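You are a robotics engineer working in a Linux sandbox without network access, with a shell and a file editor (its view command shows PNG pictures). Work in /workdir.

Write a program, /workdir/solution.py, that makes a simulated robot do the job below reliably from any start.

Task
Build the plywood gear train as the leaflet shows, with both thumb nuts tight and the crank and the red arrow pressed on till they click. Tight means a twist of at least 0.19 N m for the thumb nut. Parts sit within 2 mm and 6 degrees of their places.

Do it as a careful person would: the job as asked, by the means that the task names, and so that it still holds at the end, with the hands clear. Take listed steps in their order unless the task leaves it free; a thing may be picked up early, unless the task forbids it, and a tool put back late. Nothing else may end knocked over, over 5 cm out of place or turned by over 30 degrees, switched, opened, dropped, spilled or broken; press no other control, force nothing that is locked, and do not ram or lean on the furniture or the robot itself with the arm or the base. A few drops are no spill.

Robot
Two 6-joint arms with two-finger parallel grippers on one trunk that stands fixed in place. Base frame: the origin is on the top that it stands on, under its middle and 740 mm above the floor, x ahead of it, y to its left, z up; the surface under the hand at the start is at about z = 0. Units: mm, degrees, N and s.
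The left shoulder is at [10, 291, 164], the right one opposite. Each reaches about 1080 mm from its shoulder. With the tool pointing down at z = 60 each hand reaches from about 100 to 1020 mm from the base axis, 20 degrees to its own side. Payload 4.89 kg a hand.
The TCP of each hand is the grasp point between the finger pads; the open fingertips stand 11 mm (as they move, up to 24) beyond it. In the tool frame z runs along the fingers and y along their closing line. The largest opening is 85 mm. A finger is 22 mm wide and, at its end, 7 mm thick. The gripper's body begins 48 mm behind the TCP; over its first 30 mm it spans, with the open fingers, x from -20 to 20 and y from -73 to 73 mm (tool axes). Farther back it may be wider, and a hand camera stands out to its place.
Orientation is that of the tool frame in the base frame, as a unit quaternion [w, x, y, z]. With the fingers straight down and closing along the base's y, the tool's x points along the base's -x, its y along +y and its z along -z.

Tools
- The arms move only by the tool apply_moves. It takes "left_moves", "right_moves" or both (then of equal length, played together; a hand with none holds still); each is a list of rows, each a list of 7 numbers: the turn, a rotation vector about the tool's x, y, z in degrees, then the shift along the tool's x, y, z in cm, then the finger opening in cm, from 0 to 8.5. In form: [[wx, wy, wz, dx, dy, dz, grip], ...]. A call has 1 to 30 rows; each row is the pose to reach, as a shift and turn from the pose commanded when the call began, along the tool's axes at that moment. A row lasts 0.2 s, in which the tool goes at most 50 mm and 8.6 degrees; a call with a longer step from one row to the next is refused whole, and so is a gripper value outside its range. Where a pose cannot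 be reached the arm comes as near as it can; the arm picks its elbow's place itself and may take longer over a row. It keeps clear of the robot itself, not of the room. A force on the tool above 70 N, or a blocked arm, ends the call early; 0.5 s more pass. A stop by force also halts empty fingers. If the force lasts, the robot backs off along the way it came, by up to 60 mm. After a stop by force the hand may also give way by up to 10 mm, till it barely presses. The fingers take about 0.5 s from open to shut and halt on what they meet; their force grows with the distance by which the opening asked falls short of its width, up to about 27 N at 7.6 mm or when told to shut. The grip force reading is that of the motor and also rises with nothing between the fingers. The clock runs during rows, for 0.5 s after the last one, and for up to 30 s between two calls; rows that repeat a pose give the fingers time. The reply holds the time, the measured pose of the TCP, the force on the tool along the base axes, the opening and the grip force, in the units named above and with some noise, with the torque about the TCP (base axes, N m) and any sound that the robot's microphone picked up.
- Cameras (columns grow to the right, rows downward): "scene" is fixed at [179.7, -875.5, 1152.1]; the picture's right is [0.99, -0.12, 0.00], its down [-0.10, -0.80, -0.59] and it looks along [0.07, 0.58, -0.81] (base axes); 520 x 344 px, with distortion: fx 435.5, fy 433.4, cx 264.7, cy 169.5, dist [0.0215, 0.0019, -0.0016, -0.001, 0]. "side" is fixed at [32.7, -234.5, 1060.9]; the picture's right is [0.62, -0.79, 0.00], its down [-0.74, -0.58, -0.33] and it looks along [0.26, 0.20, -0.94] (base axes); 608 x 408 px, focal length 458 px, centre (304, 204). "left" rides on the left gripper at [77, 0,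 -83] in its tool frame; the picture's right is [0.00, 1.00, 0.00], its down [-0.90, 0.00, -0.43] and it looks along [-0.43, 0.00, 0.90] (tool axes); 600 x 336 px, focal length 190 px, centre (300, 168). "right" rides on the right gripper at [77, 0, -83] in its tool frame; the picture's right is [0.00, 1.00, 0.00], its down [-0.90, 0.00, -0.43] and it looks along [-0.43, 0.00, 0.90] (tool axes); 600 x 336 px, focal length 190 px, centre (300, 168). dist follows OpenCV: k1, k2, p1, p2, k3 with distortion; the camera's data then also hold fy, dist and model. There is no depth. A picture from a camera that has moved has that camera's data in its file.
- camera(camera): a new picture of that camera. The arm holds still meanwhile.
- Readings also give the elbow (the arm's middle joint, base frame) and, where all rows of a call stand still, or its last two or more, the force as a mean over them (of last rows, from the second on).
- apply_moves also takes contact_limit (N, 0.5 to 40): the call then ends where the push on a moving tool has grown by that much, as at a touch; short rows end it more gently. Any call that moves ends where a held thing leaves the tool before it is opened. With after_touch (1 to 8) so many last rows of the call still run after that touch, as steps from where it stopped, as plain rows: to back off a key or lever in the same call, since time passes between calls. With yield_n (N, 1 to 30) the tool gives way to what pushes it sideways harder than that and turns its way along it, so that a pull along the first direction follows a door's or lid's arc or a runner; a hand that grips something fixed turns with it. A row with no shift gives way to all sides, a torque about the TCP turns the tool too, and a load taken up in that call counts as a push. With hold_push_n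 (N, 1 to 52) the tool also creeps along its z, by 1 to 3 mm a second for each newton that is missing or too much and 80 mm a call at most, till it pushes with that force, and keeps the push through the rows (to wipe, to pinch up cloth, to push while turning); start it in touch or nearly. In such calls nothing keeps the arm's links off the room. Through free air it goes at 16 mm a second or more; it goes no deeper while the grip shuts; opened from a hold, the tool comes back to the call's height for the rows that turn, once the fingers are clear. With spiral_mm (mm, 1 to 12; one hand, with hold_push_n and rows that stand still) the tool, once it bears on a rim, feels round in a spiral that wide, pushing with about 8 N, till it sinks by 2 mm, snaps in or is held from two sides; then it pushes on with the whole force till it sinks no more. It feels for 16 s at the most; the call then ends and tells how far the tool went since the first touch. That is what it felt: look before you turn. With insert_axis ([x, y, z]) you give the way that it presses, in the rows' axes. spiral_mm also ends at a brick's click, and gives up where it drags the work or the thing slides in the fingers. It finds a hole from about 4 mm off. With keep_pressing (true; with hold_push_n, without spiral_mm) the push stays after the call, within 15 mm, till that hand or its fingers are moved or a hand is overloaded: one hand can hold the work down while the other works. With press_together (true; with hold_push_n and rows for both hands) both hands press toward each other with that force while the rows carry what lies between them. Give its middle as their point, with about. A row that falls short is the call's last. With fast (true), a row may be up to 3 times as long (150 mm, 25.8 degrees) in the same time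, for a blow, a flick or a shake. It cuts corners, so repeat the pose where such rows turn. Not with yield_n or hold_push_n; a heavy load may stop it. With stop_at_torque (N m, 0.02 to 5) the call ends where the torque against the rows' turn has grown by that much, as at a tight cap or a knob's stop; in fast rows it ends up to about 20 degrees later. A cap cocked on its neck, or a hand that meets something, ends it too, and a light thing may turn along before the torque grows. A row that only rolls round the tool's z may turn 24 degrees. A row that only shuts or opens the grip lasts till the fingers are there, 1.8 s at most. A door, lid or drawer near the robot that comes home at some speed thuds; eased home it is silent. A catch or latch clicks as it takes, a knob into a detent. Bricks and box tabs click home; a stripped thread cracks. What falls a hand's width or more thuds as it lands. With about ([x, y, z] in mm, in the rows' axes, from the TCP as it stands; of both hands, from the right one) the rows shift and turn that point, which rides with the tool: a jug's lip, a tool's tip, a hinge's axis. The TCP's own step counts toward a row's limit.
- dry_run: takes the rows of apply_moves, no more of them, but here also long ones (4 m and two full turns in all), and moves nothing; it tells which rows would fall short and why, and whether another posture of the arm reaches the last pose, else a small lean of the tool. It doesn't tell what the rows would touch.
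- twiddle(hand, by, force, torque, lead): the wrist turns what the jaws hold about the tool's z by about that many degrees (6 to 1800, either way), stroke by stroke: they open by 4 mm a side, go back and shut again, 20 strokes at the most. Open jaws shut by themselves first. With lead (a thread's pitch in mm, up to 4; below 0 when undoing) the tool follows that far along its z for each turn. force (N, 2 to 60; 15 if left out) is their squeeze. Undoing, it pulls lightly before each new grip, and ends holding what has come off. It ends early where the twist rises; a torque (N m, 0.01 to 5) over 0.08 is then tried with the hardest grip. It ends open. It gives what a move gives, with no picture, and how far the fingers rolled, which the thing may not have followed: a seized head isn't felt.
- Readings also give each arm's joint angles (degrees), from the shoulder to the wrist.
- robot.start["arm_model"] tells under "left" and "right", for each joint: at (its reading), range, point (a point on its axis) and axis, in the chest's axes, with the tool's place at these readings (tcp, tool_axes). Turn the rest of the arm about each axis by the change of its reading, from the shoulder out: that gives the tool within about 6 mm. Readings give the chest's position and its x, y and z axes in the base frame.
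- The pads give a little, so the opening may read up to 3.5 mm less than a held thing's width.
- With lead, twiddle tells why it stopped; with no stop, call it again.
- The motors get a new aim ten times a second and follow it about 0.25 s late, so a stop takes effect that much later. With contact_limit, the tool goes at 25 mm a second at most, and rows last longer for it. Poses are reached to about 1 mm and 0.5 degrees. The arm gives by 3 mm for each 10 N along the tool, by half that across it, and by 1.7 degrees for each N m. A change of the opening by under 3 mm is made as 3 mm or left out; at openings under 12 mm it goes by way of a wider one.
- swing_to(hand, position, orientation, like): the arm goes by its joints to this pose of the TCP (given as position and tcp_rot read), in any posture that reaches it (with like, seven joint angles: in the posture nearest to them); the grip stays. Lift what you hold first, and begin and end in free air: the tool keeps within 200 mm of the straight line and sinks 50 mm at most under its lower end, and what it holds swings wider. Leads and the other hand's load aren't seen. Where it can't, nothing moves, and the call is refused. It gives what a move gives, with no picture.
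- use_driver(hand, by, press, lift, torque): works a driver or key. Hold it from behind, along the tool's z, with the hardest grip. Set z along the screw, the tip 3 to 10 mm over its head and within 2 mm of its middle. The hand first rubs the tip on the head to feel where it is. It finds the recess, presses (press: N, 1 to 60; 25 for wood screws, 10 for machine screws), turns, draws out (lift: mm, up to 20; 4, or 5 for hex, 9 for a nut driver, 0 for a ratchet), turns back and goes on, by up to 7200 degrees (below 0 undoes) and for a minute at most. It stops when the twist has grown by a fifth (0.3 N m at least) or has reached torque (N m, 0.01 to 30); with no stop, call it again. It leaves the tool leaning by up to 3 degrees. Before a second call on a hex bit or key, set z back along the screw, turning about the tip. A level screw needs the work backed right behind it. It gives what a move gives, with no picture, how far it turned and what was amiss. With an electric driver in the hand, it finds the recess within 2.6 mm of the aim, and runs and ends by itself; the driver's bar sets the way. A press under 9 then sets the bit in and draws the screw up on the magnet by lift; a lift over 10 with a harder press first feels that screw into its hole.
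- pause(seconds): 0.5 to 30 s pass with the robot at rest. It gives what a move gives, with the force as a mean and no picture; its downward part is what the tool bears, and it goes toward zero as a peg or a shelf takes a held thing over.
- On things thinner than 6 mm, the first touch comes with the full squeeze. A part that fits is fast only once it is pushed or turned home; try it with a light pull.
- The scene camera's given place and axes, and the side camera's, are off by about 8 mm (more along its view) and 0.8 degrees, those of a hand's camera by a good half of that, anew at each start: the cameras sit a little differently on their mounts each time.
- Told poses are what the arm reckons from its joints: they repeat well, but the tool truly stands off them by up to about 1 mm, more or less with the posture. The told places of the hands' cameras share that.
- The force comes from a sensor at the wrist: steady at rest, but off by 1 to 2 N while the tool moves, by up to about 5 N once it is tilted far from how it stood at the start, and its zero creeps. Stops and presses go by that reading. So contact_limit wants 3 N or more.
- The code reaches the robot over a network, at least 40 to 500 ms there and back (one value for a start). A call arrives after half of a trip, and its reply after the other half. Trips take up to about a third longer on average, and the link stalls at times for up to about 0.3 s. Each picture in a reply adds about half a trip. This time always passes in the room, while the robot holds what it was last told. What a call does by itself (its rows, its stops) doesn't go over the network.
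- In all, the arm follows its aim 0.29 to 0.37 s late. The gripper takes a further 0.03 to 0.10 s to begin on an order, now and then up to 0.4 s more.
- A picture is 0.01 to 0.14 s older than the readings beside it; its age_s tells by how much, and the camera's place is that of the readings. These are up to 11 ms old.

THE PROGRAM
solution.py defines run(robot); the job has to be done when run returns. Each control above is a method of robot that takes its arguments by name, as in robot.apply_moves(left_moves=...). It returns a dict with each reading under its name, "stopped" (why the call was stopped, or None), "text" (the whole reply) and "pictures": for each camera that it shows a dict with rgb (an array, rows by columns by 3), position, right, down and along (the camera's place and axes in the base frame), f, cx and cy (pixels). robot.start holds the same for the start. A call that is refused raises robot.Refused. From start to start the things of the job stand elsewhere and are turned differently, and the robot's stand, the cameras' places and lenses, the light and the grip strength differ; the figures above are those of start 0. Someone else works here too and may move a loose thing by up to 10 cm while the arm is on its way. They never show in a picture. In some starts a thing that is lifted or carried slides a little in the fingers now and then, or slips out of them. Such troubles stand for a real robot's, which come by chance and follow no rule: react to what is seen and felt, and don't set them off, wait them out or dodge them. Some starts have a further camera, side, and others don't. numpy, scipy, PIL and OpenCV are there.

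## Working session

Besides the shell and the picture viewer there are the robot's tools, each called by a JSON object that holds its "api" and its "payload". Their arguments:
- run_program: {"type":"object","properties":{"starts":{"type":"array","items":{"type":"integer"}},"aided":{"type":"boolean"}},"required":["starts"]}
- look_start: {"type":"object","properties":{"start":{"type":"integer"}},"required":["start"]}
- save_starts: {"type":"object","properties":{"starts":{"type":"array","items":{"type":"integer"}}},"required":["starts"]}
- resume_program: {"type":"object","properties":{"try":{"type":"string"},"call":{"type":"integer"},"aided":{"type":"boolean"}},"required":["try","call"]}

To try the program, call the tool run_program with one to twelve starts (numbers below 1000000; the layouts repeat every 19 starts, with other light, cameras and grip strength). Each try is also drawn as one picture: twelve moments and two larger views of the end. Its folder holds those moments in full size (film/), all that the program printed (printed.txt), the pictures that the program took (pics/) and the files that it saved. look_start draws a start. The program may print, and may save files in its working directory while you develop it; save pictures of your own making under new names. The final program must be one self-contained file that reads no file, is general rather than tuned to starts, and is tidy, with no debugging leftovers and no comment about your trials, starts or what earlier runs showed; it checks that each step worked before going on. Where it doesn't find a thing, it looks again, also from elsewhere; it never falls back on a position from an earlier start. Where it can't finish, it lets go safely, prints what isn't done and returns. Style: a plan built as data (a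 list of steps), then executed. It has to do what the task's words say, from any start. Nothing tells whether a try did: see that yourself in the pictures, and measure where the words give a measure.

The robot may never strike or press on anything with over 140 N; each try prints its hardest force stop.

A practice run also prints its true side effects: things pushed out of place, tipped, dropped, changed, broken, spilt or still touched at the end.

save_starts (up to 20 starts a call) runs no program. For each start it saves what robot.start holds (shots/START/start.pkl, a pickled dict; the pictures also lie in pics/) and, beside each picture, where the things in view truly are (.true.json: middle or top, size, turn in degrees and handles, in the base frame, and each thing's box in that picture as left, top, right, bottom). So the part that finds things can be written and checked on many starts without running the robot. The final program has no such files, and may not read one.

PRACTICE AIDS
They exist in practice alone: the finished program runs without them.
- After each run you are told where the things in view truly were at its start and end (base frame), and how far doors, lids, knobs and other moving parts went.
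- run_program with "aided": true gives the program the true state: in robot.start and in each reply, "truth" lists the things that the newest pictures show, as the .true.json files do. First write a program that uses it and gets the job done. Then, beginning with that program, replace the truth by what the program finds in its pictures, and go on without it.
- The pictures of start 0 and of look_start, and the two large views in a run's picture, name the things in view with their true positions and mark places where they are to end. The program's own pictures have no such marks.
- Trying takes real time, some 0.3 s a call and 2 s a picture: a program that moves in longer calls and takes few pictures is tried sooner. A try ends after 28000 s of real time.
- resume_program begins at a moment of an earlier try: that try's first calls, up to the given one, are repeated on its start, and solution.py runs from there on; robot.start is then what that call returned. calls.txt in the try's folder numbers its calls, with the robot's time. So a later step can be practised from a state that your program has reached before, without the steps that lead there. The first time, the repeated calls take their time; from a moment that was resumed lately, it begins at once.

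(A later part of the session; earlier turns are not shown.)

```bash
cd /workdir; cat src/d_vision.py; cat dev/rv.py; cat dev/spy.py
```

```text
# ----------------------------------------------------------------------------
# Seeing: shapes are laid over the hand cameras' pictures and moved till they fit.
# ----------------------------------------------------------------------------

GAMMA = 2.0                             # edges lie truest in linear light
FLAT = (30, 30, 0.02, 0.02, 0.02, 20)   # how far a fit may move a pose: x, y, z and the three turns
LYING = (30, 30, 1, 20, 20, 20)
FREE = (30, 30, 10, 20, 20, 20)


def ramp(value, low, high):
    return np.clip((value - low) / (high - low), 0, 1)


def sample(image, pixels, mode=cv2.INTER_LINEAR):
    return cv2.remap(image, pixels.astype("f4"), None, mode, borderMode=cv2.BORDER_CONSTANT)


class View:
    """A picture from a hand's camera, with the parts of the robot that may be in it."""

    def __init__(self, picture, arm, other):
        told = frame(picture["right"], picture["down"], picture["along"], picture["position"])
        self.arm = arm
        self.tool = told @ inverse(CAMERA_MOUNT)
        self.tool[:3, 3] = arm.pose[:3, 3]
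        self.fingers = [solid.moved(self.tool) for solid in finger_solids(arm.opening)]
        self.links = np.vstack([arm.balls()[0, :24], other.balls()[0]])
        self.rgb = np.asarray(picture["rgb"])
        self.size = np.array(self.rgb.shape[1::-1])
        self.f, self.centre = picture["f"], np.array([picture["cx"], picture["cy"]]) - 0.5

    @property
    def camera(self):
        return self.tool @ self.arm.mount

    def pixels(self, local):
        """Where points, given in the camera's frame, fall in the picture."""
        return local[..., :2] / np.maximum(local[..., 2:], 1e-3) * self.f + self.centre

    def project(self, points):
        return self.pixels(apply(inverse(self.camera), points))

    def ground(self, pixels, z):
        """Where the rays through the pixels reach that height."""
        camera = self.camera
        rays = np.concatenate([(pixels - self.centre) / self.f, np.ones(pixels.shape[:-1] + (1,))], -1)
        rays = rays @ camera[:3, :3].T
        return camera[:3, 3] + rays * ((z - camera[2, 3]) / np.minimum(rays[..., 2], -1e-3))[..., None]

    def sees(self, points, solids=(), grow=1.5):
        """Which points are in the picture and hidden neither by the robot nor by the solids."""
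        eye, pixels = self.camera[:3, 3], self.project(points)
        seen = ((pixels > 1) & (pixels < self.size - 2)).all(1)
        rays, toward_links = points - eye, self.links[:, :3] - eye
        along = np.clip(unit(rays) @ toward_links.T, 0, np.linalg.norm(rays, axis=1)[:, None])
        closest = (toward_links ** 2).sum(1) - 2 * along * (unit(rays) @ toward_links.T) + along ** 2
        seen &= (closest > self.links[:, 3] ** 2).all(1)
        for solid in self.fingers:
            seen &= ~solid.hides(eye, points, 1.5)
        for solid in solids:
            seen &= ~solid.hides(eye, points, grow)
        return seen

    @functools.lru_cache(maxsize=4)
    def colours(self):
        """Each pixel's brightness, and its logs of red and of blue over green."""
        smooth = cv2.GaussianBlur(self.rgb.astype("f4"), (0, 0), 0.6)
        logs = np.log(smooth + 6)
        return smooth.mean(2), logs[..., ::2] - logs[..., 1:2]

    @functools.lru_cache(maxsize=10)
    def gradients(self):
        """The slopes of each colour along the rows and the columns, and the slope of a faint edge."""
        linear = cv2.GaussianBlur((self.rgb.astype("f4") + 8) ** GAMMA, (0, 0), 0.6)
        level = cv2.blur(linear, (9, 9)) ** (1 / GAMMA)
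        faint = (2.3 + 0.09 * level.mean(2, keepdims=True)) * GAMMA * level ** (GAMMA - 1)
        return [image.round().astype("i2") for image in (cv2.Scharr(linear, -1, 1, 0) / 32,
                                                         cv2.Scharr(linear, -1, 0, 1) / 32, faint)]

    def paint(self, colour):
        """How well each pixel agrees with the colour, from 0 to 1."""
        light, chroma = self.colours()
        pale, deep, spread = map(np.float32, PAINTS[colour])
        off = chroma - np.float32(self.arm.cast) - pale
        off -= np.clip(off @ (deep - pale) / norm(deep - pale) ** 2, 0, 1)[..., None] * (deep - pale)
        agreement = 1 / (1 + ((off ** 2).sum(2) / spread ** 2) ** 2)
        if colour in ("white", "grey", "wood", "brass", "yellow"):
            agreement = np.maximum(agreement, ramp(light, 215, 238) * (0.9 if colour in ("white", "wood") else 0.6))
        if colour in ("white", "black"):
            window = 1 + 2 * round(32 * self.f / max(self.camera[2, 3], 130))
            contrast = light / (cv2.medianBlur(light.astype("u1"), window) + 1.0)
            among_colours = ramp(cv2.blur(agreement, (window, window)), 0.6, 0.4)
            dark = np.maximum(ramp(contrast, 0.9, 0.65), among_colours * ramp(contrast, 1.6, 1.25))
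            agreement *= ramp(contrast, 0.95, 1.2) if colour == "white" else dark
        return agreement.astype("f4")

    @functools.lru_cache(maxsize=6)
    def edge_maps(self):
        """For eight directions, stacked: how clear an edge of that direction is near each pixel."""
        *slopes, faint = self.gradients()
        gx, gy = (slope / faint.astype("f4") for slope in slopes)
        xx, xy, yy = (gx * gx).sum(2), (gx * gy).sum(2), (gy * gy).sum(2)
        maps = []
        for c, s, _ in (np.float32(toward(22.5 * k)) for k in range(8)):
            across = np.maximum(xx * s * s - 2 * xy * c * s + yy * c * c, 0)
            clarity = across / (across + 1) * (across / (xx + yy + 1e-6)) ** 3
            maps.append(np.maximum(clarity, 1.2 * cv2.GaussianBlur(clarity, (0, 0), 2)).astype("f2"))
        return np.array(maps)

    def open_pixels(self, solids):
        """Where in the picture the table is hidden neither by the robot nor by the solids."""
        pixels = np.dstack(np.meshgrid(*(np.arange(1.5, size, 4) for size in self.size)))
        seen = self.sees(self.ground(pixels, 0).reshape(-1, 3), solids).reshape(pixels.shape[:2])
        return cv2.resize(seen.astype("f4"), tuple(self.size))

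    def nearest_edges(self, pixels, normals, width):
        """How far along each normal the picture's nearest matching edge lies, and how clear it is."""
        steps = np.arange(-round(5 * width + 2), round(5 * width + 2) + 1) / 2
        lines = pixels[:, None] + steps[:, None] * normals[:, None]
        *slopes, faint = self.gradients()
        faint = sample(faint, pixels[:, None]) + 1e-3
        gx, gy = (sample(slope, lines, cv2.INTER_CUBIC) / faint for slope in slopes)
        across = ((gx * normals[:, :1, None] + gy * normals[:, 1:, None]) ** 2).sum(2)
        strength = np.sqrt(across)
        peaks = (strength[:, 1:-1] >= strength[:, :-2]) & (strength[:, 1:-1] >= strength[:, 2:])
        clarity = strength / (strength + 1) * (across / ((gx ** 2 + gy ** 2).sum(2) + 1e-6)) ** 2
        clarity = clarity[:, 1:-1] * peaks
        best, rows = (clarity * np.exp(-0.5 * (steps[1:-1] / width) ** 2)).argmax(1), np.arange(len(pixels))
        a, b, c = (strength[rows, best + k] for k in range(3))
        finer = 0.25 * (a - c) / np.minimum(a - 2 * b + c, -1e-6) * peaks[rows, best]
        return steps[best + 1] + finer, clarity[rows, best]

    def compare(self, kind, pose, solids, width):
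        """The kind's seen edge points, how their places in the picture change as they move, their
        offsets from the picture's edges, and the trust in these."""
        camera = self.camera
        eye = apply(inverse(pose), camera[:3, 3])
        points, along, lengths = (column[0] for column in kind.shape.outline(eye[None]))
        seen = lengths > 0
        for solid in kind.shape.solids:
            seen &= ~solid.hides(eye, points, -0.7)
        points, along = apply(pose, points[seen]), along[seen] @ pose[:3, :3].T
        seen = self.sees(points, solids)
        if not seen.any():
            return np.zeros((0, 3)), np.zeros((0, 3)), np.zeros(0), np.zeros(0)
        points, along = points[seen], along[seen]
        local = apply(inverse(camera), points)
        pixels = self.pixels(local)
        normals = unit(self.project(points + 0.1 * along) - pixels)[:, ::-1] * (1, -1)
        offsets, clarity = self.nearest_edges(pixels, normals, width)
        pulls = np.column_stack([normals, -(normals * local[:, :2]).sum(1) / local[:, 2]]) * self.f / local[:, 2:]
        return points, pulls @ camera[:3, :3].T, offsets, clarity / (1 + (offsets / (0.6 * width)) ** 2)


def leverage(axes, points, pulls):
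    """How shifts along and turns about the axes move the points in the picture."""
    points, pulls = apply(inverse(axes), points), pulls @ axes[:3, :3]
    return np.hstack([pulls, np.radians(np.cross(points, pulls))])


def near(solids, place, reach):
    return [solid for solid in solids if solid.distance(place) < reach]


def fit(kind, start, views, solids=(), spread=FREE, widths=(3, 2, 1.5, 1, 1), axes=None):
    """Moves a pose till the kind's edges lie on the pictures'. Returns it with the share that do."""
    middle = apply(start, kind.middle)
    axes = shift(middle) if axes is None else axes
    solids = near(solids, middle, kind.radius + 90)
    stiffness = np.diag(1 / np.square(spread))
    change, pose = np.zeros(6), start
    for width in widths:
        points, pulls, offsets, trust = map(np.concatenate, zip(*(view.compare(kind, pose, solids, width)
                                                                  for view in views)))
        if len(trust) < 10:
            return start, 0.0
        rows = leverage(shift(axes[:3, :3] @ change[:3]) @ axes, points, pulls)
        change += np.linalg.solve(rows.T * trust @ rows + stiffness, rows.T @ (trust * offsets) - stiffness @ change)
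        pose = axes @ nudge(change) @ inverse(axes) @ start
    return rigid(pose), float(trust.mean())


def calibrate(arms, pose, close, far):
    """Fits the base's pose together with the way that each camera sits on its mount: first to the
    close pictures, then to the far ones too. Returns the pose and how well the poorer camera agrees."""
    stiffness = np.diag(1 / np.square([30, 30, 20] + [4, 4, 6, 0.5, 0.5, 0.3] * 2))
    change, start = np.zeros(15), pose
    stages = [(close, width) for width in (10, 10, 8, 8, 6, 5, 4, 3, 2, 1.5)]
    for views, width in stages + [(close + far, width) for width in (3, 2, 2, 1.5, 1, 1)]:
        normal, right_side, support = stiffness.copy(), -stiffness @ change, {arm: [0] for arm in arms}
        for view in views:
            points, pulls, offsets, trust = view.compare(BASE, pose, (), width)
            rows = np.hstack([leverage(shift(pose[:3, 3]), points, pulls)[:, [0, 1, 5]],
                              *(-leverage(view.camera, points, pulls) * (view.arm is arm) for arm in arms)])
            normal += rows.T * trust @ rows / width ** 2
            right_side += rows.T @ (trust * offsets) / width ** 2
            support[view.arm].extend(trust)
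        change += np.linalg.solve(normal, right_side)
        pose = shift(*change[:2], 0) @ start @ turn(change[2] * Z)
        for arm, six in zip(arms, change[3:].reshape(2, 6)):
            arm.mount = CAMERA_MOUNT @ nudge(six)
    return pose, min(np.mean(trust) for trust in support.values())


def colour_cast(view):
    """How far the camera's colours are off, judged by the mat."""
    table = np.array([(x, y, 0) for x in range(130, 480, 10) for y in range(-450, 550, 10)], float)
    chroma = sample(view.colours()[1], view.project(table[view.sees(table)])[None])[0]
    green = np.array([-0.22, -0.18])
    for spread in (0.25, 0.15, 0.1, 0.1):
        green = np.median(chroma[np.linalg.norm(chroma - green, axis=1) < spread], axis=0)
    return green - (-0.28, -0.125)


def left_edge(views):
    """Where the green mat ends on the left, at the wall."""
    ys = np.arange(450.0, 1000.0, 4)
    edges = []
    for view, x in itertools.product(views, range(150, 500, 50)):
        points = np.column_stack([np.full(len(ys), x), ys, 0 * ys])
        green, seen = -sample(view.colours()[1], view.project(points)[None])[0, :, 0], view.sees(points)
        step = np.r_[-np.ones(6), np.ones(6)]
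        drop = np.convolve(green, step, "same") * (np.convolve(seen, np.abs(step), "same") == len(step))
        if drop.max() > 0.6:
            edges.append(ys[drop.argmax()])
    return float(np.median(edges)) if len(edges) > 2 else None
# reload the views of a run
exec(open('/workdir/dev/data.py').read())
ALLKINDS={k.name:k for k in(BASE,LEAFLET,GEAR_BOARD,BRIDGE_BOARD,*KIT)}
class Stub:
    class Refused(Exception): pass
    def __init__(s,n): s.start=pickle.load(open(f'/workdir/shots/{n%19}/start.pkl','rb'))
class Run:
    def __init__(s,name):
        s.name=name; s.dir='/workdir/runs/'+name; s.d=pickle.load(open(s.dir+'/spy.pkl','rb')); s.meta={m['n']:m for m in s.d['views']}; s.stub=Stub(int(name.split('start')[1]))
        s.files=sorted(f for f in glob.glob(s.dir+'/pics/*.png') if ('left' in f or 'right' in f) and not os.path.basename(f).startswith('000'))
        s.files.sort(key=lambda f:int(os.path.basename(f).split('_')[0])); s.files=dict(zip(s.meta,s.files[-len(s.meta):]))
    def bench(s,n):
        st=s.meta[n]['state']; b=Builder(s.stub)
        b.things=[Thing(ALLKINDS[k],np.array(p)) for k,p in st['things']]; b.base=b.things[0] if b.things else None; b.left=st['left']; b.walls=room_walls(b.left,b.things[1]) if b.things else []
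        b.fitted={PLAN[i]:b.things[j] for i,j in st['fitted'].items()}
        for a,d in zip(b.arms,st['arms']):
            a.mount,a.cast,a.home,a.grip,a.hold,a.pose,a.opening=d['mount'],d['cast'],d['home'],d['grip'],d['hold'],d['pose'],d['opening']; a.aim=a.pose; a.load=None if d['load'] is None else b.things[d['load']]
        return b
    def view(s,n,b=None):
        m=s.meta[n]; c=s.bench(n); arm=c.arms[m['cam']=='right']; cam=m['tool']@CAMERA_MOUNT
        p=dict(rgb=cv2.imread(s.files[n])[...,::-1].copy(),right=cam[:3,0],down=cam[:3,1],along=cam[:3,2],position=cam[:3,3],f=m['f'],cx=m['centre'][0]+.5,cy=m['centre'][1]+.5)
        v=View(p,arm,c.other(arm)); v.n=n; v.truth=m['truth']; v.tag=m['tag']; v.b=c
        if b: v.arm=b.arms[m['cam']=='right']
        return v
    def near(s,v,kind,place):
        return min((t for t in v.b.things if t.kind is kind),key=lambda t:norm(t.middle[:2]-place[:2]))
def zoom(v,centre,items=(),k=6,size=240,stretch=False):
    u=v.project(np.array(centre,float)[None])[0]; M=np.array([[k,0,size/2-k*u[0]],[0,k,size/2-k*u[1]]],float)
    im=cv2.warpAffine(v.rgb[...,::-1].copy(),M,(size,size),flags=cv2.INTER_CUBIC)
    if stretch: im=cv2.normalize(im,None,0,255,cv2.NORM_MINMAX)
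    for kind,p in items:
        pts,_,off,tr=v.compare(kind,p,[],1)
        if len(pts):
            for q,w in zip(v.project(pts),tr): cv2.circle(im,tuple(np.round(M@[*q,1]).astype(int).tolist()),1,(255,0,255) if w>.2 else (255,255,0),-1)
    return im
# ---- development harness: logs calls, views and beliefs; can resume at a step
import sys,pickle,time,traceback,base64,zlib
np.set_printoptions(precision=2,suppress=True,linewidth=200)
RESUME=None; LIMIT=3200; AFTER=None
#RESUME#
class Spy:
    def __init__(s,robot):
        s.robot=robot; s.start=robot.start; s.Refused=robot.Refused; s.n=0; s.truth=[]; s.views=[]; s.states={}; s.clock=0; s.last=robot.start
    def __getattr__(s,name):
        def f(**k):
            s.n+=1
            if s.clock>LIMIT: raise RuntimeError('too long')
            try: r=getattr(s.robot,name)(**k)
            except s.Refused as e: print('  #%d %s REFUSED %s'%(s.n,name,e)); raise
            if r.get('truth') is not None and name=='camera': s.truth=r['truth']
            if 'clock' in r and name!='camera': s.clock=r['clock']
            h='left' if 'left_moves' in k or k.get('hand')=='left' else 'right'
            o={a:b for a,b in k.items() if not a.endswith('_moves')}
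            extra=' | '.join(l for l in r.get('text','').split('\n') if l and not l.split(':')[0].replace('left_','').replace('right_','') in('clock','position','tcp_rot','force','wrist_torque','width','finger_force','joint angles','elbow','chest position','chest axes','truth','mean force','head pan, tilt') and 'joints allow' not in l)
            if name not in('camera','pause'):
                if h+'_position' in r: print('  #%d %.0fs %s %s%s %s p%s %s w%.1f %s'%(s.n,s.clock,name.replace('apply_moves',''),h[0],len(k.get(h+'_moves',[])),' '.join('%s=%s'%(a[:7],np.round(b,2) if not isinstance(b,str) else b) for a,b in o.items()),np.array(r[h+'_position']),'F%s T%s'%(np.array(r[h+'_force']),np.array(r[h+'_wrist_torque'])) if extra else '',r[h+'_width'],extra[:520]))
                else: print('  #%d %s %s'%(s.n,name,extra[:200]))
            elif 'sound' in extra: print('  #%d %s'%(s.n,extra[:200]))
            return r
        return f
ALLKINDS={k.name:k for k in(BASE,LEAFLET,GEAR_BOARD,BRIDGE_BOARD,*KIT)}
NAMES={'base':'gear train base','gear board':'gear parts board','bridge board':'bridge parts board','leaflet':'gear train leaflet'}
def vs_truth(spy,kind,pose):
    T=[t for t in spy.truth if t['name']==NAMES.get(kind.name,kind.name)]
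    c=apply(pose,kind.middle); txt='%s c%s yaw %.1f tilt %.1f'%(kind.name,c,yaw_of(pose),tilt_of(pose))
    if T:
        t=min(T,key=lambda t:norm(c-t['centre'])); txt+=' ~err%s yaw %.0f tilt %.0f'%(np.round(c-t['centre'],1),t['yaw'],t['tilt'])
    return txt
def state_of(b):
    return dict(things=[(t.kind.name,t.pose.copy()) for t in b.things],fitted={PLAN.index(s):b.things.index(t) for s,t in b.fitted.items() if t in b.things},left=b.left,
        arms=[dict(mount=a.mount.copy(),cast=a.cast,home=a.home.copy(),pose=a.pose.copy(),opening=a.opening,grip=a.grip,hold=a.hold.copy(),origin=a.origin,span=a.span,load=b.things.index(a.load) if a.load in b.things else None) for a in b.arms])
def restore(b,st):
    b.things=[Thing(ALLKINDS[n],np.array(p)) for n,p in st['things']]; b.base=b.things[0] if b.things else None; b.left=st['left']; b.walls=room_walls(b.left,b.things[1])
    b.fitted={PLAN[i]:b.things[j] for i,j in st['fitted'].items()}
    for a,d in zip(b.arms,st['arms']):
        a.mount,a.cast,a.home,a.grip,a.hold=d['mount'],d['cast'],d['home'],d['grip'],d['hold']; a.origin=d.get('origin'); a.span=d.get('span',0); a.load=None if d['load'] is None else b.things[d['load']]
def wrap_method(cls,name,before=None,after=None):
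    old=getattr(cls,name)
    def new(self,*a,**k):
        ctx=before(self,*a,**k) if before else None
        if ctx=='skip': return
        try: r=old(self,*a,**k)
        except Trouble as e:
            if name in('attempt','survey'): print('TROUBLE #%d %s'%(self.robot.n,e))
            raise
        if after: after(self,r,ctx,*a,**k)
        return r
    setattr(cls,name,new)
def hook():
    def pic(b,v,_,arm):
        v.n=b.robot.n; b.robot.views.append(dict(n=v.n,cam=arm.name,tool=v.tool,state=state_of(b),truth=b.robot.truth,tag=[f.name for f in traceback.extract_stack() if f.name not in('new','pic','picture','<module>','run')][-4:],f=v.f,centre=v.centre))
    wrap_method(Bench,'picture',after=pic)
    def pre_survey(b):
        if RESUME: restore(b,RESUME['state']); return 'skip'
    def surveyed(b,r,_):
        print('wall',b.left,[(a.name,(inverse(CAMERA_MOUNT)@a.mount)[:3,3],turn_of(inverse(CAMERA_MOUNT)@a.mount)) for a in b.arms])
        b.robot.truth=[t for v in b.robot.views for t in v['truth']]
        for t in b.things: print(' found',vs_truth(b.robot,t.kind,t.pose))
    wrap_method(Bench,'survey',pre_survey,surveyed)
    def pre_step(b,step):
        i=PLAN.index(step)
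        if RESUME and i<RESUME['step']: return 'skip'
        if STOP is not None and i>=STOP: return 'skip'
        print('=== step',i,step,'call',b.robot.n,'clock',b.robot.clock); b.robot.states.setdefault(i,dict(step=i,call=b.robot.n,state=state_of(b))); sys.stdout.flush()
    def post_step(b,r,_,step):
        t=b.fitted[step]; l=inverse(b.base.pose)@t.pose
        print(' done',r,'local',apply(l,t.kind.middle)-t.kind.middle-(step.x,0,step.z),'spin %.1f'%wrap(yaw_of(l),t.kind.period or 1),vs_truth(b.robot,t.kind,t.pose))
    wrap_method(Builder,'carry_out',pre_step,lambda b,r,c,step:(post_step(b,r,c,step),globals().get('after_step',lambda *a:0)(b,step))); wrap_method(Builder,'attempt')
    wrap_method(Bench,'walk_round',after=lambda b,r,_,arm,t,*a:len(r)!=1 and print(' round',len(r),vs_truth(b.robot,t.kind,t.pose)))
    wrap_method(Bench,'spot',after=lambda b,r,_,t,*a:print(' spot',b.robot.n,'%.2f'%r,vs_truth(b.robot,t.kind,t.pose)))
    wrap_method(Planner,'choose_move',after=lambda b,r,_,t,*a:print(' move',r.arm.name,'direct' if r.direct else 'interim','lean %.0f/%.0f worth %.2f width %.0f open %.0f daring %d'%(lean_of(t.pose@r.grasp),lean_of(r.goal@r.grasp),r.worth,r.width,r.opening,b.daring),'goal',r.goal[:3,3],'tilt %.0f'%tilt_of(r.goal)))
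    def seen(b,r,old,view):
        arm=view.arm; c=arm.load.kind.middle; print(' load',b.robot.n,'sup',np.round(r,2),'d',np.round(apply(arm.hold,c)-apply(old,c),1),np.round(turn_of(arm.hold@inverse(old)),1),vs_truth(b.robot,arm.load.kind,arm.load.pose))
    wrap_method(Handler,'see_load',lambda b,v:[v.arm.hold.copy()],lambda b,r,o,v:seen(b,r,o[0],v))
    wrap_method(Bench,'refit_base',lambda b,*a:[b.base.pose.copy()],lambda b,r,o,*a:print(' base sup %.2f'%r,'d',(b.base.pose-o[0])[:2,3],'%.2f'%wrap(yaw_of(b.base.pose)-yaw_of(o[0])),vs_truth(b.robot,BASE,b.base.pose).split('~')[-1]))
    wrap_method(Rig,'feel',after=lambda b,r,_,arm,goal,*a,**k:print('   felt',r,'miss',np.round((arm.pose-goal)[:3,3],1),'h %.1f'%b.height(arm.load.kind,arm.pose@arm.hold) if arm.load else ''))
    wrap_method(Builder,'find_on_pin',after=lambda b,r,_,step,t,v:print(' onpin',b.robot.n,r if r is None else '%.1f'%r,vs_truth(b.robot,t.kind,t.pose)))
    wrap_method(Builder,'read_shaft',after=lambda b,r,_,t:print(' shaft',b.robot.n,vs_truth(b.robot,t.kind,t.pose)))
    wrap_method(Bench,'take_stock',after=lambda b,r,_,v:b.fitted and print(' stock',[(t.kind.name,t.middle.round().tolist()) for t in b.things if t not in b.fitted.values()]))
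    global fit
    old_fit=fit
    def fit(*a,**k):
        r=old_fit(*a,**k); who=sys._getframe(1); name=who.f_code.co_name
        if name=='<genexpr>': name=who.f_back.f_code.co_name
        if name in('seize','walk_round','find_on_pin','read_square'): SUP.setdefault(name,[]).append(round(r[1],2))
        return r
    def sups(name): return lambda *a:print('   sups',name,SUP.pop(name,''),SUP.pop('read_square',''))
    wrap_method(Bench,'walk_round',after=lambda b,r,*a:len(r)>1 and sups('walk_round')()); wrap_method(Builder,'find_on_pin',after=sups('find_on_pin')); wrap_method(Handler,'seize',after=sups('seize')); wrap_method(Builder,'point',after=lambda b,r,_,step:print(' point',b.robot.n,r,vs_truth(b.robot,step.kind,b.fitted[step].pose),'base yaw %.1f'%yaw_of(b.base.pose)))
    wrap_method(Builder,'read_shaft',after=sups(''))
SUP={}
STOP=None
#STOP#
_run=run
def run(robot):
    out=sys.stdout; sys.stdout=open('log.txt','w'); spy=Spy(robot); hook(); t0=time.process_time()
    if RESUME: spy.n=RESUME['call']
    import signal
    def late(*a): raise RuntimeError('too much processor time')
    try: signal.signal(signal.SIGVTALRM,late); signal.setitimer(signal.ITIMER_VIRTUAL,1200)
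    except Exception as e: print('no timer',e)
    try: _run(spy)
    except Exception as e: traceback.print_exc(file=sys.stdout); print('EXC',repr(e),file=out)
    finally:
        print('END clock',spy.clock,'cpu %.0f'%(time.process_time()-t0),'MB',__import__('resource').getrusage(0).ru_maxrss//1000); sys.stdout.flush()
        pickle.dump(dict(views=spy.views,states=spy.states),open('spy.pkl','wb'))
        lines=[l.strip() for l in open('log.txt')]
        print([l[4:12] for l in lines if l.startswith('=== step')][-1:],[l[8:70] for l in lines if l.startswith('TROUBLE')][:9],[l[:60] for l in lines if l.startswith(('END','Stopped','The gear'))],file=out)
```

```bash
cd /workdir; cat src/a_geometry.py src/c_arm.py; cat dev/ed.py dev/mk.py dev/build.py dev/data.py; cat dev/x_drop.py
```

```text
import contextlib
import functools
import itertools
import math
from dataclasses import dataclass, field

import cv2
import numpy as np
from scipy.spatial.transform import Rotation

# ----------------------------------------------------------------------------
# Geometry. Lengths are in mm, angles in degrees, poses are 4 x 4 matrices.
# ----------------------------------------------------------------------------

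X, Y, Z = np.eye(3)


def unit(v):
    v = np.asarray(v, float)
    return v / (np.linalg.norm(v, axis=-1, keepdims=True) + 1e-12)


def norm(v):
    return float(np.linalg.norm(v))


def wrap(angle, period=360.0):
    return (angle + period / 2) % period - period / 2


def heading(v):
    return math.degrees(math.atan2(v[1], v[0]))


def toward(angle):
    return np.array([math.cos(math.radians(angle)), math.sin(math.radians(angle)), 0.0])


def between(a, b):
    return math.degrees(math.acos(np.clip(unit(a) @ unit(b), -1, 1)))


def shift(*offset):
    pose = np.eye(4)
    pose[:3, 3] = np.ravel(offset)
    return pose


def turn(vector):
    """The pose turned by a rotation vector."""
    pose = np.eye(4)
    pose[:3, :3] = cv2.Rodrigues(np.radians(np.asarray(vector, float)))[0]
    return pose


def turn_of(pose):
    return Rotation.from_matrix(pose[:3, :3]).as_rotvec(degrees=True)


def about(point, vector):
    return shift(point) @ turn(vector) @ shift(-np.asarray(point))


def nudge(six):
    """A pose from three shifts and a rotation vector."""
    pose = turn(six[3:])
    pose[:3, 3] = six[:3]
    return pose


def flat(x, y, z, yaw):
    return nudge([x, y, z, 0, 0, yaw])


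def frame(x, y, z, origin):
    """The rigid pose nearest to these axes."""
    pose = shift(origin)
    left, _, right = np.linalg.svd(np.column_stack([x, y, z]))
    pose[:3, :3] = left @ right
    return pose


def rigid(pose):
    return frame(*pose[:3].T)


def inverse(pose):
    back = np.eye(4)
    back[:3, :3] = pose[:3, :3].T
    back[:3, 3] = -pose[:3, :3].T @ pose[:3, 3]
    return back


def apply(pose, points):
    return np.asarray(points, float) @ pose[:3, :3].T + pose[:3, 3]


def yaw_of(pose):
    return heading(pose[:3, 0])


def tilt_of(pose):
    return between(pose[:3, 2], Z)


def off_level(pose):
    """The tilt from upright or from upside down."""
    return abs(wrap(tilt_of(pose), 180))


def aligning(a, b):
    """The rotation vector of the shortest turn from direction a to direction b."""
    axis = np.cross(a, b)
    if norm(axis) < 1e-6:
        axis = np.cross(a, X if abs(a[0]) < 0.9 else Y)
    return unit(axis) * between(a, b)


@dataclass
class Solid:
    """A box, or a cylinder along z, given by its middle pose and its half sizes."""
    pose: np.ndarray
    half: np.ndarray
    round: bool = False

    def moved(self, pose):
        return Solid(pose @ self.pose, self.half, self.round)

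    def distance(self, points):
        x, y, z = (np.abs(points @ axis - self.pose[:3, 3] @ axis) for axis in self.pose[:3, :3].T)
        beyond = [np.sqrt(x * x + y * y) - self.half[0]] if self.round else [x - self.half[0], y - self.half[1]]
        beyond.append(z - self.half[2])
        outside = np.sqrt(sum(np.maximum(part, 0) ** 2 for part in beyond))
        return outside + np.minimum(functools.reduce(np.maximum, beyond), 0)

    def corners(self, grow):
        """Points whose hull is the solid, grown a little, in its own frame."""
        ring = [toward(a)[:2] for a in range(0, 360, 30)] if self.round else itertools.product((-1, 1), repeat=2)
        return np.array([(x, y, z) for x, y in ring for z in (-1, 1)]) * (self.half + grow)

    def hides(self, eye, points, grow):
        """Which points lie behind this solid, seen from the eye."""
        origin = (eye - self.pose[:3, 3]) @ self.pose[:3, :3]
        ray = (points - eye) @ self.pose[:3, :3] + 1e-9
        half = self.half + grow
        a, b = (-half - origin) / ray, (half - origin) / ray
        enter, leave = np.minimum(a, b).max(1), np.maximum(a, b).min(1)
        if self.round:
            square = (ray[:, :2] ** 2).sum(1)
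            middle = -(ray[:, :2] @ origin[:2]) / square
            chord = middle ** 2 - (origin[:2] @ origin[:2] - half[0] ** 2) / square
            reach = np.where(chord > 0, np.sqrt(np.abs(chord)), -1.0)
            enter, leave = np.maximum(enter, middle - reach), np.minimum(leave, middle + reach)
        return (enter < leave) & (enter < 1) & (leave > 0)


def box(x0, x1, y0, y1, z0, z1):
    low, high = np.array([x0, y0, z0], float), np.array([x1, y1, z1], float)
    return Solid(shift((low + high) / 2), np.abs(high - low) / 2)


def cylinder(radius, z0, z1, x=0.0, y=0.0):
    return Solid(shift(x, y, (z0 + z1) / 2), np.array([radius, radius, (z1 - z0) / 2], float), True)


# ----------------------------------------------------------------------------
# The arms: their kinematics and their bulk.
# ----------------------------------------------------------------------------

UPPER_ARM, FOREARM, ARM_OFFSET, WRIST_LINK, TOOL_LENGTH = 425.0, 392.0, 134.0, 100.0, 242.0
CAMERA_MOUNT = frame(Y, (-0.9026, 0, -0.4305), (-0.4305, 0, 0.9026), (77, 0, -83))
OPEN = 85.0
KNUCKLE_SLACK = 7.0     # the balls that cover the hand stand out by this much before its knuckles
CAUTION = 5.0       # kept between a hand and its own arm; it grows where the robot stops a hand short
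HAND_BULK = np.array([(0, -69, -50, 35), (0, 69, -50, 35), (0, -44, 2, 34), (0, 44, 2, 34),
                      (88, 0, -102, 35), (-21, 0, -99, 64)], float)     # as the robot reckons it against itself


def tip_reach(opening):
    """How far the fingertips stand beyond the TCP; they swing on a link as they shut."""
    return math.sqrt(57.5 ** 2 - (opening / 2 - 5.7) ** 2) - 33.35


def pointing_down(position, camera_side, lean=0.0):
    """A tool pose with its camera toward that heading; a positive lean puts the fingers under it."""
    return shift(position) @ turn(camera_side * Z) @ turn((180 - lean) * Y) @ turn(180 * Z)


def finger_solids(opening):
    tip, y = tip_reach(opening), opening / 2
    solids = [box(-20, 20, -40, 40, -110, -48)]
    for s in (-1, 1):
        solids += [box(-11, 11, s * y, s * (y + 9), tip - 44, tip),
                   box(-18, 18, s * (y - 1), s * (y + 32), tip - 90, tip - 40)]
    return solids


def hand_balls(opening):
    """Balls (x, y, z, radius) in the tool's frame that cover the gripper and its camera."""
    tip, y = tip_reach(opening), opening / 2
    balls = [(x, s * (y + out), tip - back, 0) for s in (-1, 1) for x in (-11, -4, 4, 11)
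             for back, out in ((0, 0), (0, 7), (6, 0), (9, 8.5), (18, 0), (18, 9), (28, 9))]
    for s in (-1, 1):
        balls += [(x, s * (y + out), tip - 50, 13) for x in (-8, 8) for out in (8, 24)]
        balls += [(0, s * (y + 20), tip - 72, 25), (0, s * 52, -78, 27), (0, s * 16, -68, 25)]
    balls += [(0, 0, -115, 50), (0, 0, -160, 46), (-42, 0, -104, 34), (80, 0, -101, 30), (55, 0, -122, 22)]
    return np.array(balls, float)


def placed(poses, balls):
    """The balls in each of the poses."""
    centres = balls[:, :3] @ poses[:, :3, :3].transpose(0, 2, 1) + poses[:, None, :3, 3]
    return np.concatenate([centres, np.broadcast_to(balls[:, 3:], centres.shape[:2] + (1,))], 2)


def ball_gaps(a, b):
    """For each pose, the least gap between two sets of balls."""
    apart = np.sqrt(sum((a[:, :, None, k] - b[:, None, :, k]) ** 2 for k in range(3)))
    return (apart - a[:, :, None, 3] - b[:, None, :, 3]).min((1, 2))


def solid_gaps(balls, solids, table=True):
    """For each pose, the least gap between its balls and the table or the solids."""
    gaps = (balls[..., 2] - balls[..., 3]).min(1) if table else np.full(len(balls), np.inf)
    centres, radii = np.ascontiguousarray(balls[..., :3]), balls[..., 3]
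    low = np.array([(centres[..., k] - radii).min() for k in range(3)]) - 20
    high = np.array([(centres[..., k] + radii).max() for k in range(3)]) + 20
    for solid in solids:
        extent = np.abs(solid.pose[:3, :3]) @ solid.half
        if (solid.pose[:3, 3] + extent > low).all() and (solid.pose[:3, 3] - extent < high).all():
            gaps = np.minimum(gaps, (solid.distance(centres) - radii).min(1))
    return gaps


class Arm:
    """One arm. The sums are those of the right arm; the left one is its mirror image."""

    def __init__(self, name, start):
        model = start["arm_model"][name]
        self.name = name
        self.side = 1 if name == "left" else -1
        self.mirror = np.array([1.0, -self.side, 1.0])
        self.root = np.array(model["point"][0]) + start["chest position"]
        self.limits = np.delete(np.array(model["range"]), 2, 0) + (3, -3)
        self.home = pointing_down((330, self.root[1] + 80 * self.side, 260), 180 + 20 * self.side)
        self.front = np.array([330.0, 250 * self.side, 0])
        self.mount = CAMERA_MOUNT
        self.cast = np.zeros(2)
        self.load, self.origin = None, None     # the part in the fingers, and the pose that it was taken from
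        self.hold, self.span = np.eye(4), 0.0   # its pose in the tool's frame, and its width across the fingers
        self.caution = CAUTION
        self.read(start)
        self.aim, self.grip = self.pose, min(OPEN, self.opening)

    def read(self, reply):
        w, x, y, z = reply[self.name + "_tcp_rot"]
        self.pose = shift(reply[self.name + "_position"])
        self.pose[:3, :3] = Rotation.from_quat([x, y, z, w]).as_matrix()
        self.opening = reply[self.name + "_width"]
        self.squeeze = reply[self.name + "_finger_force"]
        self.force = np.array(reply[self.name + "_force"])

    @property
    def facing(self):
        """The heading of the side of the hand that has the camera."""
        return heading(self.pose[:3, 0])

    def _plane(self, wrists):
        """The arm's swing, and the directions along and across its plane."""
        away = (wrists - self.root) * self.mirror
        far = np.maximum(np.hypot(away[:, 0], away[:, 1]), ARM_OFFSET)
        swing = np.arctan2(away[:, 1], away[:, 0]) - np.arcsin(ARM_OFFSET / far)
        ahead = np.column_stack([np.cos(swing), np.sin(swing), 0 * swing])
        return swing, ahead, np.cross(Z, ahead)

    def wrist_coordinates(self, poses):
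        """The wrist's place, its link's slope and its last two joints, for each tool pose."""
        wrists = poses[:, :3, 3] - TOOL_LENGTH * poses[:, :3, 2]
        _, ahead, across = self._plane(wrists)
        x, z = poses[:, :3, 0] * self.mirror, poses[:, :3, 2] * self.mirror
        link = unit(np.cross(z, across))
        angles = [np.arctan2((link * ahead).sum(1), link[:, 2]), np.arccos((z * across).sum(1).clip(-1, 1)),
                  np.arctan2((np.cross(x, link) * z).sum(1), -(link * x).sum(1))]
        return np.column_stack([wrists, *np.degrees(angles)])

    def poses_at(self, coordinates):
        _, ahead, across = self._plane(coordinates[:, :3])
        slope, bend, roll = np.radians(coordinates[:, 3:]).T[..., None]
        link = ahead * np.sin(slope) + Z * np.cos(slope)
        z = across * np.cos(bend) + np.cross(across, link) * np.sin(bend)
        x = -link * np.cos(roll) - np.cross(z, link) * np.sin(roll)
        x, z = x * self.mirror, z * self.mirror
        poses = np.tile(np.eye(4), (len(x), 1, 1))
        poses[:, :3] = np.stack([x, np.cross(z, x), z, coordinates[:, :3] + TOOL_LENGTH * z], 2)
        return poses

    def posture(self, poses):
        """Joint angles, whether they can be had, and balls that cover the links, for each pose."""
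        coordinates = self.wrist_coordinates(poses)
        swing, ahead, across = self._plane(coordinates[:, :3])
        slope = np.radians(coordinates[:, 3:4])
        link = ahead * np.sin(slope) + Z * np.cos(slope)
        wrist = (coordinates[:, :3] - self.root) * self.mirror
        end = wrist - WRIST_LINK * link - ARM_OFFSET * across
        out, up = (end * ahead).sum(1), end[:, 2]
        cosine = (out ** 2 + up ** 2 - UPPER_ARM ** 2 - FOREARM ** 2) / (2 * UPPER_ARM * FOREARM)
        bend = np.arccos(cosine.clip(-1, 1))
        lift = np.arctan2(out, up) - np.arctan2(FOREARM * np.sin(bend), UPPER_ARM + FOREARM * np.cos(bend))
        joints = np.column_stack([np.degrees([swing, lift, bend, lift + bend - slope[:, 0] + np.pi / 2]).T,
                                  coordinates[:, 4:]])
        possible = ((joints >= self.limits[:, 0]) & (joints <= self.limits[:, 1])).all(1)
        possible &= (np.abs(joints[:, 2] - 89) < 69) & (np.abs(joints[:, 4] - 90) < 38) & (out > 30)
        possible &= (joints[:, 1] > -49.5) | (np.abs(joints[:, 0] + 60.5) > 24.5)      # the elbow and the mast
        elbow = UPPER_ARM * (ahead * np.sin(lift)[:, None] + Z * np.cos(lift)[:, None])
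        z = poses[:, :3, 2] * self.mirror
        balls = [(0 * end - Z * down, radius) for down, radius in ((150, 78), (105, 68), (55, 63), (0, 63))]
        balls += [(across * y, 63) for y in (50, 100, 150)]
        balls += [(across * 138 + elbow * k, 53) for k in np.linspace(0.14, 1, 8)]
        balls += [(elbow + across * y, 60) for y in (80, 20)]
        balls += [(elbow + (end - elbow) * k + across * 7, 42) for k in np.linspace(0.15, 1, 8)]
        balls += [(end + across * y, 44) for y in (-10, 65, 130)]
        balls += [(wrist - link * 50, 42), (wrist, 46), (wrist - z * 20, 44), (wrist + z * 45, 42)]
        return joints, possible, np.stack([np.column_stack([centre * self.mirror + self.root,
                                                            np.full(len(end), radius)])
                                           for centre, radius in balls], 1)

    def balls(self, parked=False):
        """The whole arm as it stands, or, with some room to spare, as it does when it is parked."""
        pose = (self.home if parked else self.pose)[None]
        balls = np.concatenate([self.posture(pose)[2], placed(pose, hand_balls(self.opening)[::-1][:27])], 1)
        return balls + (0, 0, 0, 12 * parked)

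    def reaches(self, poses, load, other, solids, daring):
        """Which poses the arm can take, clear of itself and the other arm, and with its links clear of the solids."""
        _, possible, links = self.posture(poses)
        hand = placed(poses, np.vstack([HAND_BULK, load[::5] + (0, 0, 0, 15)]))
        return (possible & (ball_gaps(hand, links[:, :15]) > self.caution - daring)
                & (ball_gaps(links[:, 26:], links[:, :13]) > 30)
                & (ball_gaps(np.concatenate([links[:, 9:], hand], 1), other) > 20)
                & (solid_gaps(links[:, 15:], solids) > 15))
def sub(f,old,new,count=1):
    p='/workdir/src/'+f if '/' not in f else '/workdir/'+f; s=open(p).read()
    assert s.count(old)>=1,(f,old[:60]); assert count!=1 or s.count(old)==1,(f,'many',old[:60])
    open(p,'w').write(s.replace(old,new))
def between(f,a,b,new):
    p='/workdir/src/'+f; s=open(p).read(); i=s.index(a); j=s.index(b,i) if b else len(s)
    open(p,'w').write(s[:i]+new+s[j:])
# mk.py [run_dir step] [stop=N] [extra.py]: builds a dev solution with the spy
import sys,pickle,base64,zlib
sys.path.insert(0,'/workdir/dev')
from build import build
a=sys.argv[1:]; spy=open('/workdir/dev/spy.py').read(); extra=''
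for x in list(a):
    if x.startswith('stop='): spy=spy.replace('#STOP#','STOP='+x[5:]); a.remove(x)
    if x.endswith('.py'): extra+=open(x).read(); a.remove(x)
if a:
    st=pickle.load(open('/workdir/runs/%s/spy.pkl'%a[0],'rb'))['states'][int(a[1])]
    spy=spy.replace('#RESUME#','RESUME=pickle.loads(zlib.decompress(base64.b64decode(%r)))'%base64.b64encode(zlib.compress(pickle.dumps(st))))
    print('resume',a[0],'call',st['call'])
open('/workdir/solution.py','w').write(build()+'\n'+extra+'\n'+spy)
import sys,glob
def build(extra=None,mods=None):
    fs=sorted(glob.glob('/workdir/src/*.py'))
    if mods: fs=[f for f in fs if f.split('/')[-1][0] in mods]
    s=''.join(open(f).read() for f in fs)
    if extra: s+='\n\n'+''.join(open(e).read() for e in extra)
    return s
if __name__=='__main__':
    open('/workdir/solution.py','w').write(build(sys.argv[1:]))
import pickle,glob,sys,os,time
sys.path.insert(0,'/workdir/dev')
from build import build
exec(build())
from truths import truth
KINDS={k.name:k for k in(BASE,SHORT_SPACER,TALL_SPACER,SLEEVE,NUT,PINION,OUTPUT_GEAR,DOUBLE_GEAR,BRIDGE,CRANK,ARROW)}
KINDS.update({'gear train base':BASE,'gear parts board':GEAR_BOARD,'bridge parts board':BRIDGE_BOARD,'gear train leaflet':LEAFLET})
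RUNS={int(r.split('start')[1]):r for r in sorted(glob.glob('/workdir/runs/00[78]_start*')) if os.path.exists(r+'/shots.pkl') and os.path.getsize(r+'/shots.pkl')>3e6}
def load(s):
    st=pickle.load(open(f'/workdir/shots/{s%19}/start.pkl','rb')); A={n:Arm(n,st) for n in('left','right')}
    V=[]
    for p in pickle.load(open(RUNS[s]+'/shots.pkl','rb')):
        a=A[p['cam']]; o=A['left' if p['cam']=='right' else 'right']; a.pose=p['tool']; o.pose=p['other']; v=View(p,a,o); v.tag=p['tag']; V.append(v)
    T=truth(s%19)
    for t in pickle.load(open(RUNS[s]+'/parts.pkl','rb')).values():
        if not any(t['name']==u['name'] and norm(np.array(t['centre'])-u['centre'])<4 for u in T): T.append(t)
    return A,V,T
def true_pose(t):
    k=KINDS[t['name']]
    if k is LEAFLET: return flat(*t['centre'][:2],0,t['yaw'])@shift(0,-96.5,0)
    if k in(GEAR_BOARD,BRIDGE_BOARD,BASE): return flat(*t['centre'][:2],0,t['yaw'])
    if t['tilt'] not in(0,180): return None
    p=flat(*t['centre'][:2],t['foot_top_z'][0]+k.height/2,t['yaw'])@turn([t['tilt'],0,0])@shift(-k.middle)
    return p
def overlay(v,items,k=3,pad=14,crop=True):
    im=cv2.resize(v.rgb[...,::-1].copy(),None,fx=k,fy=k,interpolation=cv2.INTER_CUBIC); U=[]
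    for kind,pose in items:
        pts,_,off,tr=v.compare(kind,pose,[],1)
        if not len(pts): continue
        uv=v.project(pts); U.append(uv)
        for p,w in zip(uv,tr): cv2.circle(im,tuple(np.round((p+.5)*k-.5).astype(int).tolist()),1 if k>1 else 0,(255,0,255) if w>.2 else (255,255,0),-1)
    if crop and U:
        U=np.vstack(U); a=np.maximum(U.min(0)-pad,0)*k; b=(U.max(0)+pad)*k; im=im[int(a[1]):int(b[1]),int(a[0]):int(b[0])]
    return im
def sheet(ims,n,w,h,labels=None):
    out=[]
    for i,im in enumerate(ims):
        k=min(w/im.shape[1],h/im.shape[0]); im=cv2.resize(im,None,fx=k,fy=k,interpolation=cv2.INTER_AREA if k<1 else cv2.INTER_CUBIC)[:h,:w]
        t=np.zeros((h,w,3),'u1'); t[:im.shape[0],:im.shape[1]]=im if im.ndim==3 else im[...,None]
        if labels: cv2.putText(t,str(labels[i]),(2,12),0,.42,(0,255,255),1)
        out.append(t)
    while len(out)%n: out.append(out[0]*0)
    return np.vstack([np.hstack(out[i:i+n]) for i in range(0,len(out),n)])
def calibrated(s):
    A,V,T=load(s); b=true_pose([t for t in T if 'base' in t['name']][0]); out={}
    for n,a in A.items():
        vs=[v for v in V if v.arm is a and v.tag in('base',)]
        if vs: out[n]=calibrate(a,b,vs,[])
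    return A,V,T,out
def prepared(s):
    A,V,T=load(s); b=true_pose([t for t in T if 'base' in t['name']][0]); ok=[]
    for n,a in A.items():
        a.cast=colour_cast([v for v in V if v.arm is a][0])
        vs=[v for v in V if v.arm is a and v.tag in('base','low')]
        if vs: calibrate(a,b,vs,[]); ok.append(a)
    return A,[v for v in V if v.arm in ok],T
# development only: lets go of the load over the base on purpose, to practise the recovery
BASES={0:[287,-39],1:[308,38],2:[231,34],3:[312,42],4:[327,146],5:[274,168],6:[275,-51],7:[292,3],8:[330,-49],9:[314,50],10:[295,71],11:[268,55],12:[321,-31],13:[320,95],14:[281,-86],15:[311,139],16:[324,62],17:[322,-9],18:[287,-57]}
DROPS_AT={4:{1:25,3:0,7:20,11:15},10:{2:15,6:0,9:20,12:0},16:{0:0,4:30,10:0,12:25},18:{3:30,5:15,9:0,11:0}}
_bring=Builder.bring_over
def bring_over(self,arm,step,twin):
    c=[t for t in self.robot.start['truth'] if 'base' in t['name']][0]['centre'][:2]
    todo=DROPS_AT.get(min(BASES,key=lambda n:norm(np.subtract(BASES[n],c))),{}); i=PLAN.index(step)
    if i in todo:
        off=todo.pop(i); a=np.random.default_rng(i+int(self.robot.clock)).uniform(0,360)
        if off: self.travel(arm,shift(off*toward(a))@self.over(arm,step,twin,HOVER))
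        else: _bring(self,arm,step,twin)
        print('DROP',step,off,'at',self.robot.n)
        part,arm.load=arm.load,None
        self.set_grip(arm,arm.span+12); self.set_grip(arm,0); arm.load=part
        self.call('pause',seconds=.5)
    _bring(self,arm,step,twin)
Builder.bring_over=bring_over
def layout_of(b):
    c=[t for t in b.robot.start['truth'] if 'base' in t['name']][0]['centre'][:2]
    return min(BASES,key=lambda n:norm(np.subtract(BASES[n],c)))
SHIFTS={2:{('bring_over',0):(50,40,8),('bring_over',5):(-30,60,-5)},9:{('bring_over',3):(-20,-90,10),('bring_over',8):(15,10,3),('read_shaft',None):(40,-40,0)},
        12:{('screw_down',9):(-50,30,4),('bring_over',6):(8,-5,0)},13:{('press_home',11):(30,-50,-4),('bring_over',1):(-70,-60,-15)}}
def shifting(name):
    old=getattr(Builder,name)
    def new(self,*a):
        step=next((x for x in a if isinstance(x,Step)),None); key=(name,step and PLAN.index(step))
        todo=SHIFTS.get(layout_of(self),{})
        if key in todo:
            x,y,w=todo.pop(key); print('SHIFT',key,x,y,w,'at',self.robot.n)
            self.move_base(shift(x,y,0)@about(self.base.pose[:3,3],w*Z)@self.base.pose)
        return old(self,*a)
    setattr(Builder,name,new)
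    for s in PLAN:
        if s.fasten is old: s.fasten=new
for name in('bring_over','read_shaft','screw_down','press_home'): shifting(name)
_straighten=Builder.straighten; ONCE={2:{12:15},7:{11:-12}}
def straighten(self,arm,step,twin):
    off=ONCE.get(layout_of(self),{}).pop(PLAN.index(step),0)
    if off: print('ASKEW',off)
    _straighten(self,arm,step,twin@turn(off*Z))
Builder.straighten=straighten
```

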